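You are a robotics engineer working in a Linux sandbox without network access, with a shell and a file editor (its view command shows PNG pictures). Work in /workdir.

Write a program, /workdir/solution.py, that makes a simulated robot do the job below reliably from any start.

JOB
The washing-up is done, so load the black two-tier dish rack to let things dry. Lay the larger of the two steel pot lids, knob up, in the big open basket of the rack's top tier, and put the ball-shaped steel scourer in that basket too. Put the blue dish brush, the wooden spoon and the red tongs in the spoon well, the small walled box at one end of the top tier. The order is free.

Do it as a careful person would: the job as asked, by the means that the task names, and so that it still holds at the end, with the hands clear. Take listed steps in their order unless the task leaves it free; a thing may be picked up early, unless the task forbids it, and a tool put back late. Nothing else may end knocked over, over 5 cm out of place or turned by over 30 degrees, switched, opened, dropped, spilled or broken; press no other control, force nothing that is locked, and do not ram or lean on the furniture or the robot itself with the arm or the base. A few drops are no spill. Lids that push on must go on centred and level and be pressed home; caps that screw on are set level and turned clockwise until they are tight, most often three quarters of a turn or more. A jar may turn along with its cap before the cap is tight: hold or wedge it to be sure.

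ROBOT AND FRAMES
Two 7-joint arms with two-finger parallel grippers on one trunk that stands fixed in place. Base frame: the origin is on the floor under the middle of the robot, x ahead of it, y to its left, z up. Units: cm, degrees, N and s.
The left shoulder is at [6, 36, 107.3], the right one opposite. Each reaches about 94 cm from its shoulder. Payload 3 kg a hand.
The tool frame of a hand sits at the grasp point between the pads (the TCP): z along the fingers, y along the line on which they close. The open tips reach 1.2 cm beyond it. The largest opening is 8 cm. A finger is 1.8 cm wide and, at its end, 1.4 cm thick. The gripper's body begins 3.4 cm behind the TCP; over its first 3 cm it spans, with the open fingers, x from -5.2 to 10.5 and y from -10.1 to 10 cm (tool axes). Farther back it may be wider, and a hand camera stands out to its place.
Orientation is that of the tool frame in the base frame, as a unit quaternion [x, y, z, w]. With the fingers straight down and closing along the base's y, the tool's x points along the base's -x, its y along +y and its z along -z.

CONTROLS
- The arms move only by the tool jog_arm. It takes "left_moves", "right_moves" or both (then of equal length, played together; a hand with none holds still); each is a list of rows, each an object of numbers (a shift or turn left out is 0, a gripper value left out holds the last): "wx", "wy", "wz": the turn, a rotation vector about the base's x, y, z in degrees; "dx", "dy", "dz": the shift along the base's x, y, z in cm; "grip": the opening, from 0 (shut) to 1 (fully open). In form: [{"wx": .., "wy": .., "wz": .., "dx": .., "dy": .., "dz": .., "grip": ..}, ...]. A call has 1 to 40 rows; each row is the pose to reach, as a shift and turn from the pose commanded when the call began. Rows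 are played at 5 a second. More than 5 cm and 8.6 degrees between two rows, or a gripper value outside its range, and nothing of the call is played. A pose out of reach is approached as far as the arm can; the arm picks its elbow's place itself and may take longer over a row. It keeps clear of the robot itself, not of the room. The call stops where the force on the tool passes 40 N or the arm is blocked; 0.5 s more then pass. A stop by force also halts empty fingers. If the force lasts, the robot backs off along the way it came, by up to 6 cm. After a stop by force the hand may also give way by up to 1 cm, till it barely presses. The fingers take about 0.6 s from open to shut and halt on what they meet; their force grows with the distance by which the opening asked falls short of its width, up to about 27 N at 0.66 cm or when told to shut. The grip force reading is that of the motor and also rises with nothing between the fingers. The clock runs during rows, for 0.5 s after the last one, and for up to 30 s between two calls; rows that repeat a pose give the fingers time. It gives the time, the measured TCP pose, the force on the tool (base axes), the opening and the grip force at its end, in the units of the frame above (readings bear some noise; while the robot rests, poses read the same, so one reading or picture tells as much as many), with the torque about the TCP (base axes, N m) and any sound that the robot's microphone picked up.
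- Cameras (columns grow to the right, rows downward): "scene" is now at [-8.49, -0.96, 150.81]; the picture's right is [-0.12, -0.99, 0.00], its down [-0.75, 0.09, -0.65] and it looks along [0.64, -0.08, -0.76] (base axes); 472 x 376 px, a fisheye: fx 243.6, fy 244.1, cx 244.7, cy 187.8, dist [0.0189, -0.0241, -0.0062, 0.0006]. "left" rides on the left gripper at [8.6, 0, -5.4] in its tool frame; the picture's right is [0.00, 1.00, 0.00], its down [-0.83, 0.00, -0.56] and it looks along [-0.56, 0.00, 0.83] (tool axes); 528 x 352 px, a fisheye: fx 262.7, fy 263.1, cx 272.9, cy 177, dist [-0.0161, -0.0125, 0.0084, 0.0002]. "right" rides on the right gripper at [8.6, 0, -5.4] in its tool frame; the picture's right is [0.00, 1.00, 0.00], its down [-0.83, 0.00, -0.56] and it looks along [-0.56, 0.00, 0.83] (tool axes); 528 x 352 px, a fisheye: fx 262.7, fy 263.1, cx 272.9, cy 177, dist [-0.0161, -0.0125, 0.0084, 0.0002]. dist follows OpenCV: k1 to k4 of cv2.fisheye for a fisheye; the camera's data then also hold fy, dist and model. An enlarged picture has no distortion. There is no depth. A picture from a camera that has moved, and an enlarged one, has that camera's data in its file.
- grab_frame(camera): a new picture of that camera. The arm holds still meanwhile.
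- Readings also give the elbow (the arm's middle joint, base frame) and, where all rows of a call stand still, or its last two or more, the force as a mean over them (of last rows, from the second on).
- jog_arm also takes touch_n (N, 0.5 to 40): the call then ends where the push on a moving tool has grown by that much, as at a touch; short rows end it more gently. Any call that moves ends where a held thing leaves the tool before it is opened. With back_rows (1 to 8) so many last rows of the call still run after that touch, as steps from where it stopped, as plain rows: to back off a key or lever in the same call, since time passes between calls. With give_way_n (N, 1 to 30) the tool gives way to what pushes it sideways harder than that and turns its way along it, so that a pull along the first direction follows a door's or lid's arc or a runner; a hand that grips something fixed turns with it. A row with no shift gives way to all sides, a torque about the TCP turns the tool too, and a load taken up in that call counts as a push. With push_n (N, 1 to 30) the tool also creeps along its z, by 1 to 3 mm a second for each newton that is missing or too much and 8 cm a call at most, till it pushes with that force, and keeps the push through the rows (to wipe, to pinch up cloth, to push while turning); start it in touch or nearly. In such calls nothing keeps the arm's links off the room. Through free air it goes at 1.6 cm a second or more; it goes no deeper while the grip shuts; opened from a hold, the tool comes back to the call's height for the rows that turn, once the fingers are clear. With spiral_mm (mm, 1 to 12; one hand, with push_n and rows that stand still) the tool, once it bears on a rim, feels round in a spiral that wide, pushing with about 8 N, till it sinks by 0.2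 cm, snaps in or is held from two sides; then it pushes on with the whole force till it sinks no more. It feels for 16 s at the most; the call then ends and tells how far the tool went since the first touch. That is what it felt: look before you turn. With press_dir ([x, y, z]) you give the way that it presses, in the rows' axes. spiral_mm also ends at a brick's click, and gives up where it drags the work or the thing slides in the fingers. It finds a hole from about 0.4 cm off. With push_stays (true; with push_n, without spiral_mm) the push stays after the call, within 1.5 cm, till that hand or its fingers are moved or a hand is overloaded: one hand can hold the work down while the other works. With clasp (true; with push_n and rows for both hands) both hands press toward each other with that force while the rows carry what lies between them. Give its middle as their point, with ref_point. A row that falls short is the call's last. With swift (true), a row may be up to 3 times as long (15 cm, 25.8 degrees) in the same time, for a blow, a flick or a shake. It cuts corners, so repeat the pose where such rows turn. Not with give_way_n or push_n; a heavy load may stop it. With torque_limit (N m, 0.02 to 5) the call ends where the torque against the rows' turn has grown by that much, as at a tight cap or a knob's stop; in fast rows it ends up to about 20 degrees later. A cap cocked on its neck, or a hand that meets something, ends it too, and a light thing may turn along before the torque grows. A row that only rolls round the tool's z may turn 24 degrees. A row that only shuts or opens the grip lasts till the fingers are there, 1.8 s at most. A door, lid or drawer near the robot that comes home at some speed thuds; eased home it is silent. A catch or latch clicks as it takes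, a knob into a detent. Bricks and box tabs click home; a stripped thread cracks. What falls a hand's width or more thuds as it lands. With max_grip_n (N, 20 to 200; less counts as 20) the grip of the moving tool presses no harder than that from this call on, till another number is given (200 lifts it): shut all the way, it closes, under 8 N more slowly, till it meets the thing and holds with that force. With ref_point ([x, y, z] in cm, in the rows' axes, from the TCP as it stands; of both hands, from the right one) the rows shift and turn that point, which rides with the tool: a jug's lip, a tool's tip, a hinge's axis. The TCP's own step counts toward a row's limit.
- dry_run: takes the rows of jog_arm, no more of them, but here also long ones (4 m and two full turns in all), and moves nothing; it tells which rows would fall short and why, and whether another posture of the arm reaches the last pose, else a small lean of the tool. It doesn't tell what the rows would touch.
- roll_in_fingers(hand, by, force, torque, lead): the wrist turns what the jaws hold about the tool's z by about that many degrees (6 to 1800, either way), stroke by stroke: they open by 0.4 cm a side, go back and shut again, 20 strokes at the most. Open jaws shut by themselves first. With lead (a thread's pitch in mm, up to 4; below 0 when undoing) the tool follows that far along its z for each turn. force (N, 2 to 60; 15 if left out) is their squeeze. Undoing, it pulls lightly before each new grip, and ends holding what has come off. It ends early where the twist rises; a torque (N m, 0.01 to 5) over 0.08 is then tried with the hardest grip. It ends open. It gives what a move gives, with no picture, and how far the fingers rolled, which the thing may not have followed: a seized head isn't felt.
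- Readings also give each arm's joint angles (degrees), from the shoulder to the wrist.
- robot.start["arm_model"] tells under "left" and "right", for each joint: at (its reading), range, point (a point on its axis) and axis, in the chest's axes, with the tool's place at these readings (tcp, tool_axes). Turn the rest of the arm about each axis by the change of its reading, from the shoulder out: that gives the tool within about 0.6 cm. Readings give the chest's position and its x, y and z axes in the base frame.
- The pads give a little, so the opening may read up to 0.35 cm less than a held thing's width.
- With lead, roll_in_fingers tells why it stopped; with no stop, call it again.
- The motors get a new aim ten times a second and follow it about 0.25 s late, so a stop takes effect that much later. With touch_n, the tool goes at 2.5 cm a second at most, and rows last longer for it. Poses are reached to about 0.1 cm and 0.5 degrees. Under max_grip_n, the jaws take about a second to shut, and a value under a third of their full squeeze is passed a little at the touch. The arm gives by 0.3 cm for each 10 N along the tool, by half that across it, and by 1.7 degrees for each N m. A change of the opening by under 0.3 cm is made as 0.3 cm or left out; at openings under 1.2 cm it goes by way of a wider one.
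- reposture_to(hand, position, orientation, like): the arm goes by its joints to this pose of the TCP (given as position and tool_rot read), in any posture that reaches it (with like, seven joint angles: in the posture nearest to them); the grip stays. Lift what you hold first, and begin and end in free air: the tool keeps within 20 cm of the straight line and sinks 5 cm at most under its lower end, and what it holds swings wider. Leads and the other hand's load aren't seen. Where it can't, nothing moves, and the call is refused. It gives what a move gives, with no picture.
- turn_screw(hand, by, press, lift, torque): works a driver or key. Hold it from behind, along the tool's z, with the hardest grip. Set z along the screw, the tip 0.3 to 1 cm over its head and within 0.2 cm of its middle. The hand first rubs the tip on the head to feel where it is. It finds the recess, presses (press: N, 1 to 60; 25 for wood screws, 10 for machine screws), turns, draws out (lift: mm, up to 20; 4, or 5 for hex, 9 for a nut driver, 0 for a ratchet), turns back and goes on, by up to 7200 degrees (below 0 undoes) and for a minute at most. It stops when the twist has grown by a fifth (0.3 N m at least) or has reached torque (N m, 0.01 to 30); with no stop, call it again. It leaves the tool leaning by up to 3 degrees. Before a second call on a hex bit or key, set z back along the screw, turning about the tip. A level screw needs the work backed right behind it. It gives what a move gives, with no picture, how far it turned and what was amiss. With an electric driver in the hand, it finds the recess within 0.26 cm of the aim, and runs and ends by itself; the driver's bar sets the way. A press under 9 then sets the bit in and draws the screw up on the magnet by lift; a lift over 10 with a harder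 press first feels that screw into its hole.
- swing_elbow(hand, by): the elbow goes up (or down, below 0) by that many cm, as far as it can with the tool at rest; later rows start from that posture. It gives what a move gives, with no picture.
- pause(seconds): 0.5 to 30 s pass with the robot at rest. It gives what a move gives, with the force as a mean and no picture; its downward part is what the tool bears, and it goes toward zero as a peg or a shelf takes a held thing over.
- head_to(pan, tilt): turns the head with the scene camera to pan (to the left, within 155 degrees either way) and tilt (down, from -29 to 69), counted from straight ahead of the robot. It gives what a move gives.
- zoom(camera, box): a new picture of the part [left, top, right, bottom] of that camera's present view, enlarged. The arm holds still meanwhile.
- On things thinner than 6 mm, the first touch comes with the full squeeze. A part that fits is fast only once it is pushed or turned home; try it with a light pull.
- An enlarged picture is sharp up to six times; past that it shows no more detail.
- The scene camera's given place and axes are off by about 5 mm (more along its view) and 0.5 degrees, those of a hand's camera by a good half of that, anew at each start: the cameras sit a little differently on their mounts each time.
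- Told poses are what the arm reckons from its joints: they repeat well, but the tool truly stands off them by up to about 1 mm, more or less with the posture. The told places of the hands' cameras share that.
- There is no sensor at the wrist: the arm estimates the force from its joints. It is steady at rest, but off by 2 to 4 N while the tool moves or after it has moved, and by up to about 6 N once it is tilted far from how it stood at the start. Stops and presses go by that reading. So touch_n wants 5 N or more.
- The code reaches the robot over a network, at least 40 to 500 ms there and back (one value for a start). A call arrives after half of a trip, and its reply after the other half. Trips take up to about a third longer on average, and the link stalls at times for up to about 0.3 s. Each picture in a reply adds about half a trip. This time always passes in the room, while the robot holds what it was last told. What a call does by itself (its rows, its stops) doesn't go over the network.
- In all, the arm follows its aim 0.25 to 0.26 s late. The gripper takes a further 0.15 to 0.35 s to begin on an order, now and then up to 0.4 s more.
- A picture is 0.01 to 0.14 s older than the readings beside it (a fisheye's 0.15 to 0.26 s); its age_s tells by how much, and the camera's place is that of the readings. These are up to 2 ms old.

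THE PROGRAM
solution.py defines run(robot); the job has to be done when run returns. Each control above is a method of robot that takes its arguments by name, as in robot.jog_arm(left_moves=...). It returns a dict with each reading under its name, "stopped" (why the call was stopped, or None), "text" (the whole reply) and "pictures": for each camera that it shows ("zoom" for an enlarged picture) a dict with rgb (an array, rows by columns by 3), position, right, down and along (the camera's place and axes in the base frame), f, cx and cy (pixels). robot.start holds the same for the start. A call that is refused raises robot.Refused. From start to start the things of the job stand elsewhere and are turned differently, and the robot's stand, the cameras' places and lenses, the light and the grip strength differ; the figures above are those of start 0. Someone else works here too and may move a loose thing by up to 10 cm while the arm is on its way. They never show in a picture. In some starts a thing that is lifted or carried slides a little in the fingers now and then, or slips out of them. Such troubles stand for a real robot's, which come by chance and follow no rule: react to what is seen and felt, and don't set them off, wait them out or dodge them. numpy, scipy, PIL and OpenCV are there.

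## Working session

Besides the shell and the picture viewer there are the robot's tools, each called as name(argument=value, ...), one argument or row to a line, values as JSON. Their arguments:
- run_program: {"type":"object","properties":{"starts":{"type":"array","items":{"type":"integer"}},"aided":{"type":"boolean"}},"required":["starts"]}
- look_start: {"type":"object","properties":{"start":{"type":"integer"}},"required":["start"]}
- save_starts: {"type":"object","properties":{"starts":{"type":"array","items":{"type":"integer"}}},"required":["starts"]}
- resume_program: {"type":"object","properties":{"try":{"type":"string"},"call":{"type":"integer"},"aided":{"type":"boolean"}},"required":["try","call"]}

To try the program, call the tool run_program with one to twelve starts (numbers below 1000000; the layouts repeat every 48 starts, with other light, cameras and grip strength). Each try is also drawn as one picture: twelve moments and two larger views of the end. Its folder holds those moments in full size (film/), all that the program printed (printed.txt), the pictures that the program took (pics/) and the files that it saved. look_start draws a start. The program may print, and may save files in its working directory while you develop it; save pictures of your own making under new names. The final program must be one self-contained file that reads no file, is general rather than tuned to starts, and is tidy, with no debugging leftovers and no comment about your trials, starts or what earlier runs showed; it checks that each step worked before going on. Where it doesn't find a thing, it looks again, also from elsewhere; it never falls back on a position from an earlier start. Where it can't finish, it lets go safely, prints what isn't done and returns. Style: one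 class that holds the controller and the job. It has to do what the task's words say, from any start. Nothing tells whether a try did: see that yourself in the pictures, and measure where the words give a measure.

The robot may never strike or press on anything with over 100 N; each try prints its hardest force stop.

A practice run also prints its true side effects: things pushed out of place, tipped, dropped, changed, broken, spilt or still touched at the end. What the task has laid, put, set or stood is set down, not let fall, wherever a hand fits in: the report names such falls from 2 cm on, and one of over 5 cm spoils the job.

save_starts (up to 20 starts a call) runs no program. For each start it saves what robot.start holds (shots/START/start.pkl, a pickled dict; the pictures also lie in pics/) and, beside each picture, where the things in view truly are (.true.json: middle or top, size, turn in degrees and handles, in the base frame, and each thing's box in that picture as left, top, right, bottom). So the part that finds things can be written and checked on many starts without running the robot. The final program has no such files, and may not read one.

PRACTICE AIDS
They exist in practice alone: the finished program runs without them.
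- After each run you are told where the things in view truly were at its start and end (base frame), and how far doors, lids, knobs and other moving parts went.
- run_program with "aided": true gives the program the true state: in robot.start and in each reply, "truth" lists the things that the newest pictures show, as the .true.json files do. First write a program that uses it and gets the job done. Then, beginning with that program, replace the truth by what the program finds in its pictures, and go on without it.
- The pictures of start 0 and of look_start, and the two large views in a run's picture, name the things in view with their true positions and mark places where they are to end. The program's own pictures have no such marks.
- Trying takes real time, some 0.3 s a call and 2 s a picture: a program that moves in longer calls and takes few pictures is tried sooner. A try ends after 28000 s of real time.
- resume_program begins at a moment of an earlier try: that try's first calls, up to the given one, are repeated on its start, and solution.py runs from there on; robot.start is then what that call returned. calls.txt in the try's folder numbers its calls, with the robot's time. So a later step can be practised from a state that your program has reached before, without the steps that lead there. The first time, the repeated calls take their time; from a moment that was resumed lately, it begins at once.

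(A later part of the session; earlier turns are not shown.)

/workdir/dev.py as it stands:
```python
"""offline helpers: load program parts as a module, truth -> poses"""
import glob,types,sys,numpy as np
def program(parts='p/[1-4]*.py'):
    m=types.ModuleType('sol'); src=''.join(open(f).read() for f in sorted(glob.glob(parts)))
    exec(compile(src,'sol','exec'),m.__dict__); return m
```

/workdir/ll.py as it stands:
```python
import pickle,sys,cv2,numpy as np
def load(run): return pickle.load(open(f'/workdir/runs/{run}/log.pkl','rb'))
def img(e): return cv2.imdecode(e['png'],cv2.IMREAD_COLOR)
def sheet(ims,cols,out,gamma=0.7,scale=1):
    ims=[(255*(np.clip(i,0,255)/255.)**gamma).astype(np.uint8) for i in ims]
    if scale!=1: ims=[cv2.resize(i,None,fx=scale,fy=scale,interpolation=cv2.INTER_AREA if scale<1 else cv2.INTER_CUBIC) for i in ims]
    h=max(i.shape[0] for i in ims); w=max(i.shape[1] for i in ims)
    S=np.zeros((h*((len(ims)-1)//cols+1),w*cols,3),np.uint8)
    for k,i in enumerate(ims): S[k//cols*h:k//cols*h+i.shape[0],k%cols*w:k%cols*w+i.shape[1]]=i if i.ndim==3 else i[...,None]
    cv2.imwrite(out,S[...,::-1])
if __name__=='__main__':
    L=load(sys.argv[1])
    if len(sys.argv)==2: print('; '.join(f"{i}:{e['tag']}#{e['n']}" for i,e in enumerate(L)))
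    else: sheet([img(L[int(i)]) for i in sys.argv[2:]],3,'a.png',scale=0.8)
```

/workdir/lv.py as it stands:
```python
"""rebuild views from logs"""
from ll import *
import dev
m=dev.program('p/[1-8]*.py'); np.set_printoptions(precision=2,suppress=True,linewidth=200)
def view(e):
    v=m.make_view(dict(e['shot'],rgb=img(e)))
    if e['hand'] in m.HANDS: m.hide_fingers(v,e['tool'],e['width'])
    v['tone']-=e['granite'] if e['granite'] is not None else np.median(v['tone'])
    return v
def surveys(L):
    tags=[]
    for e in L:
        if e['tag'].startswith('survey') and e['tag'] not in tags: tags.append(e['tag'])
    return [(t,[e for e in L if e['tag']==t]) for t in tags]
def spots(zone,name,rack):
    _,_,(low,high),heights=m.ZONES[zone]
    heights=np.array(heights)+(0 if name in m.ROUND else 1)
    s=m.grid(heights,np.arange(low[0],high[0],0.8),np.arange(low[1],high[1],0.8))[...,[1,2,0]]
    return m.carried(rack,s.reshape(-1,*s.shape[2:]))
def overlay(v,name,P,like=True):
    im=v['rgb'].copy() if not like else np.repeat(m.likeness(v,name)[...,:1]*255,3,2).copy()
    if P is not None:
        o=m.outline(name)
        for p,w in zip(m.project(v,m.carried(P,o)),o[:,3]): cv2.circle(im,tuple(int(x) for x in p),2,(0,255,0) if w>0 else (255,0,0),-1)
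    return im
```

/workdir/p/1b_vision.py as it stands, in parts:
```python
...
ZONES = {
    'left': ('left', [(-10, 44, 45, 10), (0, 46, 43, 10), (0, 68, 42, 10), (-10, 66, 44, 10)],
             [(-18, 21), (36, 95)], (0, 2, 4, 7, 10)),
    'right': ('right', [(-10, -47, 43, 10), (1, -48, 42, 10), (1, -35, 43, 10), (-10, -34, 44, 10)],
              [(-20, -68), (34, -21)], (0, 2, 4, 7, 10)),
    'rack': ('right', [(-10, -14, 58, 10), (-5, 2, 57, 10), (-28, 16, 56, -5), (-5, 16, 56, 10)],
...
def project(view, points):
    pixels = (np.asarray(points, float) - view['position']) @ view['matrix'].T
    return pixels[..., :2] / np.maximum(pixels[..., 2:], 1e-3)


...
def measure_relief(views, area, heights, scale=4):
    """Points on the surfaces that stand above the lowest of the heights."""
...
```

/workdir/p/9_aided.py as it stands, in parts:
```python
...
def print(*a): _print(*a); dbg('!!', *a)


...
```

View /workdir/a.png

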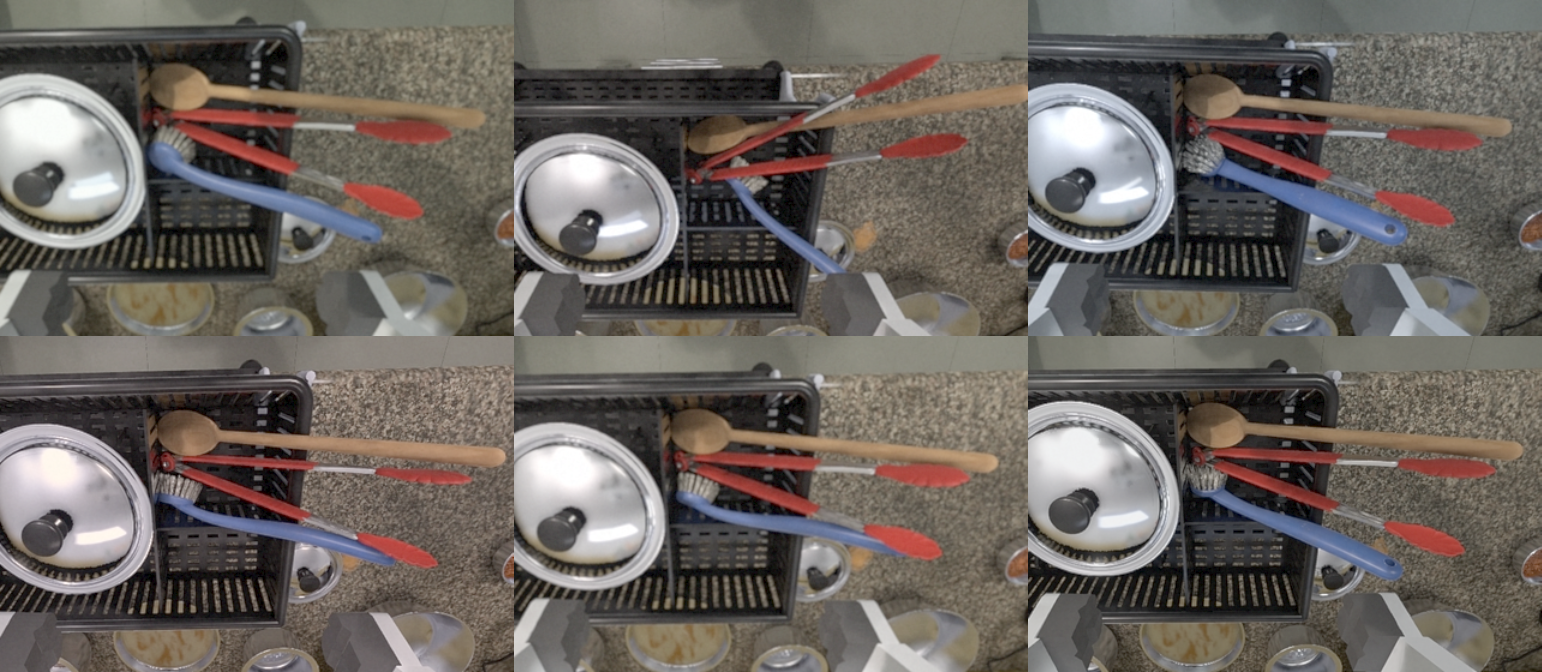

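```bash
cd /workdir && for s in 19 23 36; do echo == $s; cut -c1-190 runs/016_start$s/debug.txt | grep -v "large lid\|hover.*err \[ *-*0\.[0-3]* *-*0\.[0-3]* \|spoon\|held w"; done; cat > v18.py <<'EOF'
from lv import *
ims=[]
for arg in sys.argv[1:]:
  run,k=arg.split(':'); L=load(run); S=[(t,E) for t,E in surveys(L) if 'rack' not in t]; t,E=S[int(k)]
  V=[view(e) for e in E]; rack=E[-1]['rack']; zone=t.split()[1]
  R=m.measure_relief(V,rack[:2,3]+m.ZONES[zone][2],86+np.arange(0,14,0.5)); print(t,len(R))
  for v in (V[1],V[2]):
    im=(255*(v['rgb']/255)**0.7).copy()
    for p,z in zip(m.project(v,R),R[:,2]-86): 
        if 0<=p[0]<528 and 0<=p[1]<528: im[int(p[1]),int(p[0])]=(0,255,0) if z<3.5 else (255,255,0) if z<7 else (255,0,0)
    ims.append(im[130:430])
sheet(ims,2,'a.png',gamma=1,scale=1.4)
EOF
python3 v18.py 016_start12:-3 016_start7:-1 016_start36:0
```

```text
== 19
#12 t=11 rack [ 63.6 -25.   -0.5] true [ 63.7 -24.9] -180.0
   plan right direct m 1.0 cost 1.2 hold [0. 0. 5.] z [ 0.  0. -1.] put [ 64.6 -28.6 112.6] 0s
   #36 jog_ t=52 [64.59, -28.62, 113.34] w4.03 touch
#48 t=66 rack [ 63.2 -24.5  -1.4] true [ 63.7 -24.9] -180.0
#57 t=77 found scourer [-5.7 60.9  0. ] dir [0. 0. 1.] roll 0 err [0.2 0.6 0. ]
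   plan left relay m 1.0 cost 0.7 hold [0.  0.  2.1] z [ 0.  0. -1.] put [63.1 14.5 88.1] 5s
   hover [-0.4 -1.   0. ] err [-0.2 -0.4  0. ]
   #70 jog_ t=108 [63.11, 14.5, 88.04] w4.15 touch
#84 t=127 found scourer [-0.3 39.3  0. ] dir [0. 0. 1.] roll 0 err [ 0.3 -0.   0. ]
   plan right direct m 1.0 cost 7.5 hold [0.  0.  2.1] z [ 0.  0. -1.] put [ 63.6 -41.9 107.6] 1s
#111 t=177 found scourer [  0.9 -17.4  18.6] dir [0. 0. 1.] roll 0 err [-0.6 -0.5  1. ] STOWED [  1.4 -16.8  19.3] 0
   plan left direct m 1.0 cost 4.2 hold [21.   0.   0.7] z [ 0.  0. -1.] put [ 55.3  -0.1 118.2] 0s
#157 t=251 found tongs [  2.  -29.8   1.5] dir [-1.   0.1  0. ] roll 0 err [-0.4  0.2  0. ]
   plan right push m 1.0 cost 15.5 hold [0. 0. 0.] z [-0.1  0.7 -0.7] 2s
#176 t=282 found tongs [  1.7 -31.5   1.5] dir [-1. -0.  0.] roll 180 err [-0.3  0.3  0. ]
   plan right direct m 1.0 cost 9.5 hold [18.3 -2.4 -0.7] z [-0.   0.3 -0.9] put [ 56.7  -2.9 118. ] 0s
   hover [-0.  -0.2  0. ] err [-0.4  0.   0. ]
   #190 jog_ t=314 [56.66, -2.68, 117.79] w0.37 touch
#203 t=331 found tongs [-4.9 20.3 27.9] dir [0.1 0.9 0.4] roll 180 err [-0.4  0.4  0.8] STOWED [-6.  20.3 27.6] 32
#213 t=344 found dish brush [16.2 56.7  1.9] dir [-0.   1.  -0.1] roll 0 err [ 0.   0.5 -0. ]
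   plan left direct m 1.0 cost 3.1 hold [19.   0.   0.1] z [-0.   0.1 -1. ] put [ 62.8  -2.7 118.8] 0s
   #228 jog_ t=376 [62.55, -2.04, 120.75] w2.45 touch
#240 t=392 found dish brush [-0.3 18.8 28.2] dir [-0.   0.9  0.5] roll 180 err [-0.5  1.   1.4] STOWED [-0.2 18.  26.2] 74
!! The rack is loaded.
== 23
#12 t=12 rack [ 63.4 -24.7  -0.2] true [ 63.6 -24.9] 180.0
   plan right direct m 1.0 cost 1.2 hold [0. 0. 5.] z [ 0.  0. -1.] put [ 64.4 -28.3 112.6] 0s
   #36 jog_ t=54 [64.4, -28.39, 113.3] w4.03 touch
#48 t=68 rack [ 63.3 -24.7  -0.8] true [ 63.6 -24.9] 180.0
#57 t=80 found scourer [-6.2 60.2  0. ] dir [0. 0. 1.] roll 0 err [-0.4 -0.6  0. ]
   plan left relay m 1.0 cost 0.7 hold [0.  0.  2.1] z [ 0.  0. -1.] put [62.8 14.3 88.1] 6s
   hover [0.5 0.2 0. ] err [ 0.1 -0.4  0. ]
   #68 jog_ t=107 [62.78, 14.38, 88.07] w3.97 touch
   #72 jog_ t=116 [62.8, 14.31, 124.51] w8.0  heard: thud
#80 t=122 found scourer [-1.1 38.4  0. ] dir [0. 0. 1.] roll 0 err [-0.2 -0.5  0. ]
   plan right direct m 1.0 cost 7.4 hold [0.  0.  2.1] z [ 0.  0. -1.] put [ 63.8 -42.1 107.6] 0s
#107 t=173 found scourer [  0.8 -17.4  18.4] dir [0. 0. 1.] roll 0 err [-0.5 -0.1  0.5] STOWED [  1.3 -17.3  19.6] 6
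   plan left direct m 1.0 cost 3.7 hold [21.1  0.  -0.7] z [-0.2 -0.  -1. ] put [ 55.   -0.1 118.4] 0s
#153 t=249 found tongs [  0.9 -27.1   1.5] dir [-1.  -0.1  0. ] roll 0 err [-0.1  0.   0. ]
   plan right direct m 0.2 cost 26.8 hold [22.7  2.9  1. ] z [ 0.3  0.4 -0.9] put [ 56.3  -1.9 122.6] 2s
   #168 jog_ t=285 [56.21, -1.67, 122.34] w0.5 touch
#181 t=304 found tongs [-4.5 19.5 26.6] dir [0.  0.8 0.6] roll 0 err [ 0.2  0.1 -0.4] STOWED [-6.1 19.5 27.8] 43
#191 t=318 found dish brush [16.4 56.2  1.9] dir [-0.   1.  -0.1] roll 0 err [-0.5 -0.1 -0. ]
   plan left direct m 1.0 cost 3.0 hold [19.   0.   0.1] z [-0.   0.1 -1. ] put [ 62.4  -2.9 118.8] 0s
   hover [0.1 0.3 0. ] err [-0.4  0.2 -0. ]
   #205 jog_ t=349 [62.08, -2.34, 120.61] w2.45 touch
#217 t=366 found dish brush [ 0.  18.5 27. ] dir [-0.1  0.8  0.5] roll 180 err [-0.2 -0.2  0.3] STOWED [-0.2 18.8 26.4] 66
!! The rack is loaded.
== 36
#12 t=16 rack [ 63.  -25.   -0.3] true [ 63.7 -24.9] -180.0
   plan right direct m 1.0 cost 1.2 hold [0. 0. 5.] z [ 0.  0. -1.] put [ 64.  -28.6 112.6] 0s
   hover [1.  0.2 0. ] err [0.4 0.2 0. ]
   #38 jog_ t=67 [63.91, -28.68, 113.41] w4.03 touch
#61 t=100 found scourer [ 1.3 58.9  0. ] dir [0. 0. 1.] roll 0 err [-0.4 -0.   0. ]
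   plan left relay m 1.0 cost 0.4 hold [0.  0.  2.1] z [ 0.  0. -1.] put [62.2 14.  88.1] 6s
   #73 jog_ t=131 [62.19, 14.0, 88.15] w3.99 touch
   #78 jog_ t=141 [62.17, 13.98, 124.46] w8.02  heard: thud
#87 t=150 found scourer [-1.8 38.2  0. ] dir [0. 0. 1.] roll 0 err [-0.8 -0.7  0. ]
   plan right direct m 1.0 cost 7.4 hold [0.  0.  2.1] z [ 0.  0. -1.] put [ 63.7 -42.4 107.6] 0s
   hover [0.9 0.3 0. ] err [ 0.1 -0.4  0. ]
#114 t=204 found scourer [  1.3 -17.6  17.3] dir [0. 0. 1.] roll 0 err [-0.2 -0.9 -0.3] STOWED [  1.5 -16.7  19.3] 0
   plan left direct m 1.0 cost 4.4 hold [21.   0.   0.7] z [ 0.  0. -1.] put [ 54.6  -0.5 118.2] 0s
#160 t=284 found tongs [  1.9 -30.7   1.5] dir [1.  0.1 0. ] roll -180 err [-0.5 -0.4  0. ]
   plan right direct m 1.0 cost 11.1 hold [18.4  2.4 -0.8] z [-0.2  0.3 -0.9] put [ 60.6  -3.4 118.1] 0s
   hover [-0.   0.1  0. ] err [-0.5 -0.2  0. ]
#185 t=331 found tongs [-4.8 19.9 26.6] dir [0.  0.8 0.6] roll 0 err [-0.4 -0.  -0.4] STOWED [-5.9 20.2 27.7] 42
#195 t=345 found dish brush [16.8 56.6  1.9] dir [-0.   1.  -0.1] roll 0 err [-0.7  0.1 -0. ]
   plan left direct m 1.0 cost 3.0 hold [19.   0.   0.1] z [-0.   0.1 -1. ] put [ 62.   -3.2 118.8] 0s
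   #210 jog_ t=377 [61.76, -2.51, 120.79] w2.43 touch
#222 t=395 found dish brush [ 0.6 18.9 25.9] dir [0.1 0.7 0.7] roll 180 err [-0.5  0.3  0.3] STOWED [ 0.6 18.2 25.7] 108
!! The rack is loaded.
survey left 184 755
survey left 231 1202
survey left 14 1598
```

View /workdir/a.png

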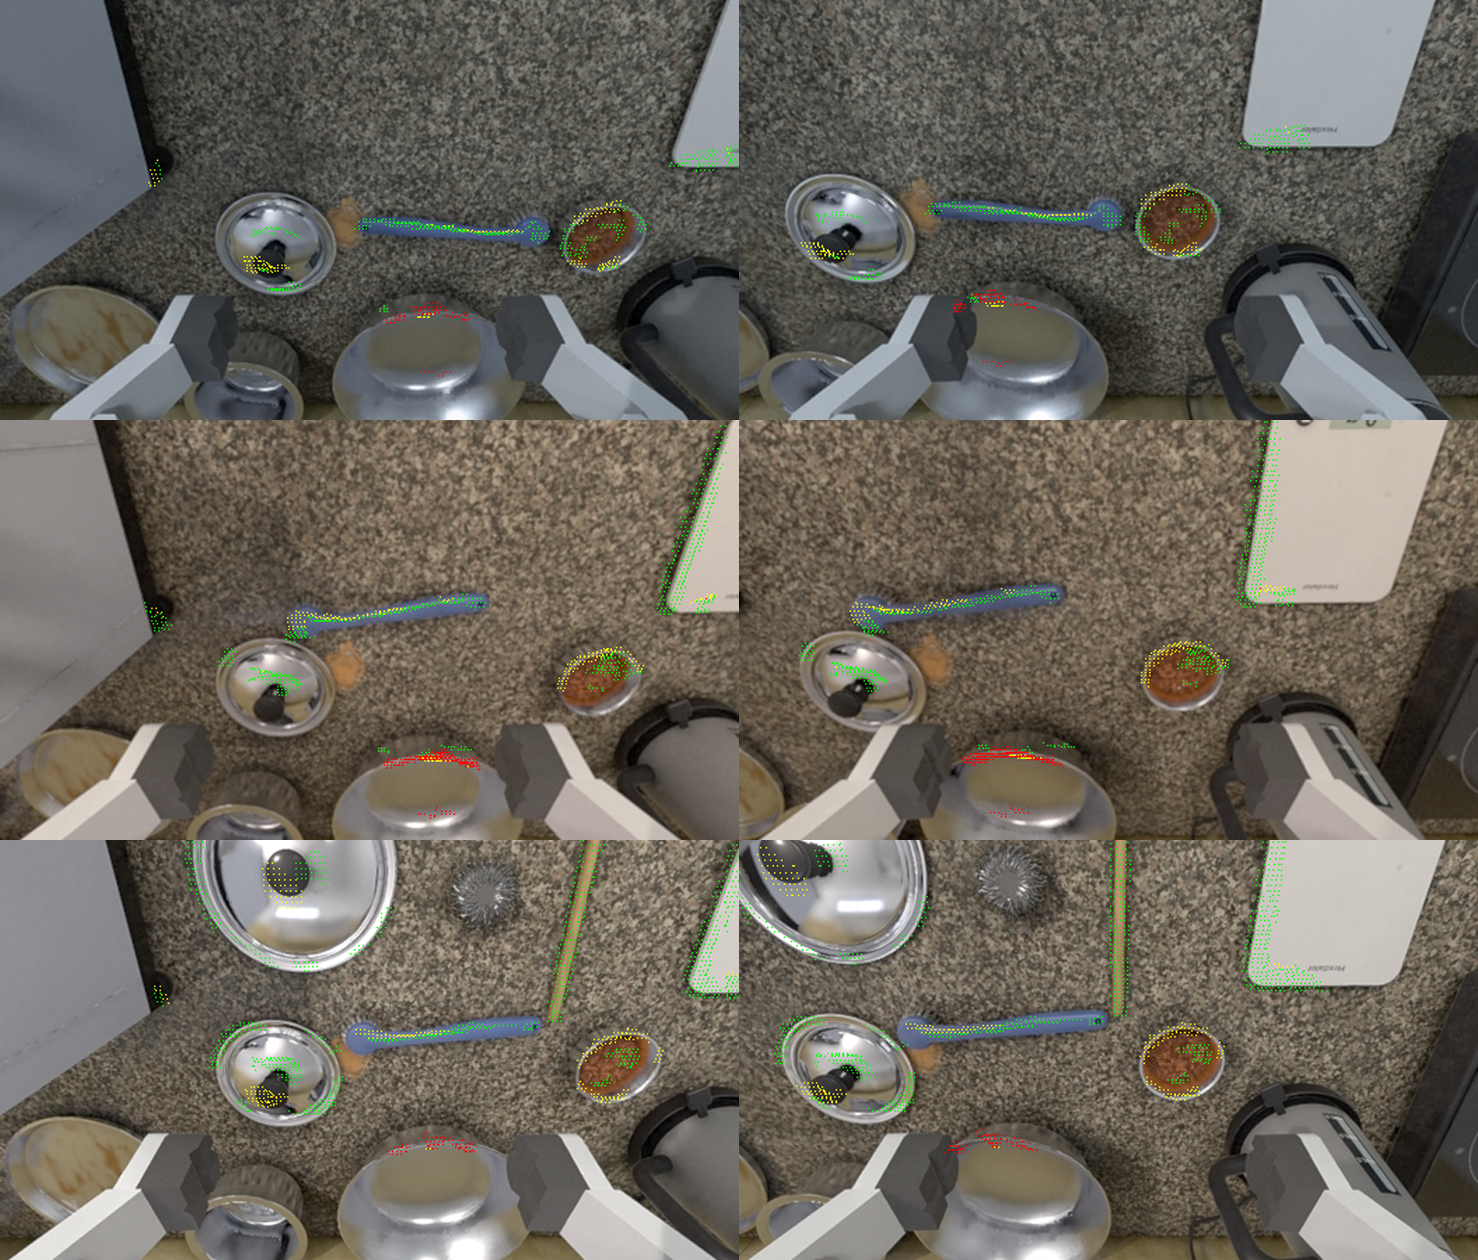

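```bash
cd /workdir && cat > v19.py <<'EOF'
from lv import *
for arg in sys.argv[1:]:
  run,k=arg.split(':'); L=load(run); S=[(t,E) for t,E in surveys(L) if 'left' in t]; t,E=S[int(k)]
  V=[view(e) for e in E]; rack=E[-1]['rack']; zone=t.split()[1]; T=E[-1]['truth']
  R=m.measure_relief(V,rack[:2,3]+m.ZONES[zone][2],86+np.arange(0,14,0.5)); b=T['steel basin']; c=np.array(b['centre'])
  r=np.linalg.norm(R[:,:2]-c[:2],axis=1); B=R[r<17]; r=r[r<17]; H=B[:,2]>91
  print(run,b['centre'],b['size'],'n',H.sum(),'r',np.percentile(r[H],[10,50,90,100]),'z',np.percentile(B[H,2],[0,50,100]),'y',np.percentile(B[H,1]-c[1],[0,100]))
for k,t in T.items(): print(k,t.get('centre'),t.get('size'))
EOF
python3 v19.py 016_start12:-3 016_start12:-2 016_start7:-1 016_start36:0 016_start1:0 016_start19:0 016_start23:0
```

```text
016_start12 [105.0, 26.0, 90.5] [26.0, 25.3, 9.1] n 106 r [ 9.38 11.8  13.2  14.07] z [91.5 93.5 98. ] y [-6.02  3.98]
016_start12 [105.0, 26.0, 90.5] [26.0, 25.3, 9.1] n 93 r [ 9.09 11.12 12.6  13.3 ] z [91.5 93.5 98. ] y [-6.02  4.48]
016_start7 [110.0, 31.0, 90.5] [26.0, 25.3, 9.1] n 282 r [ 9.25 11.96 15.01 16.91] z [91.5 94.5 99. ] y [-6.45  6.05]Traceback (most recent call last):
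  File "/workdir/v19.py", line 5, in <module>
    R=m.measure_relief(V,rack[:2,3]+m.ZONES[zone][2],86+np.arange(0,14,0.5)); b=T['steel basin']; c=np.array(b['centre'])
                                                                                ~^^^^^^^^^^^^^^^
KeyError: 'steel basin'
```

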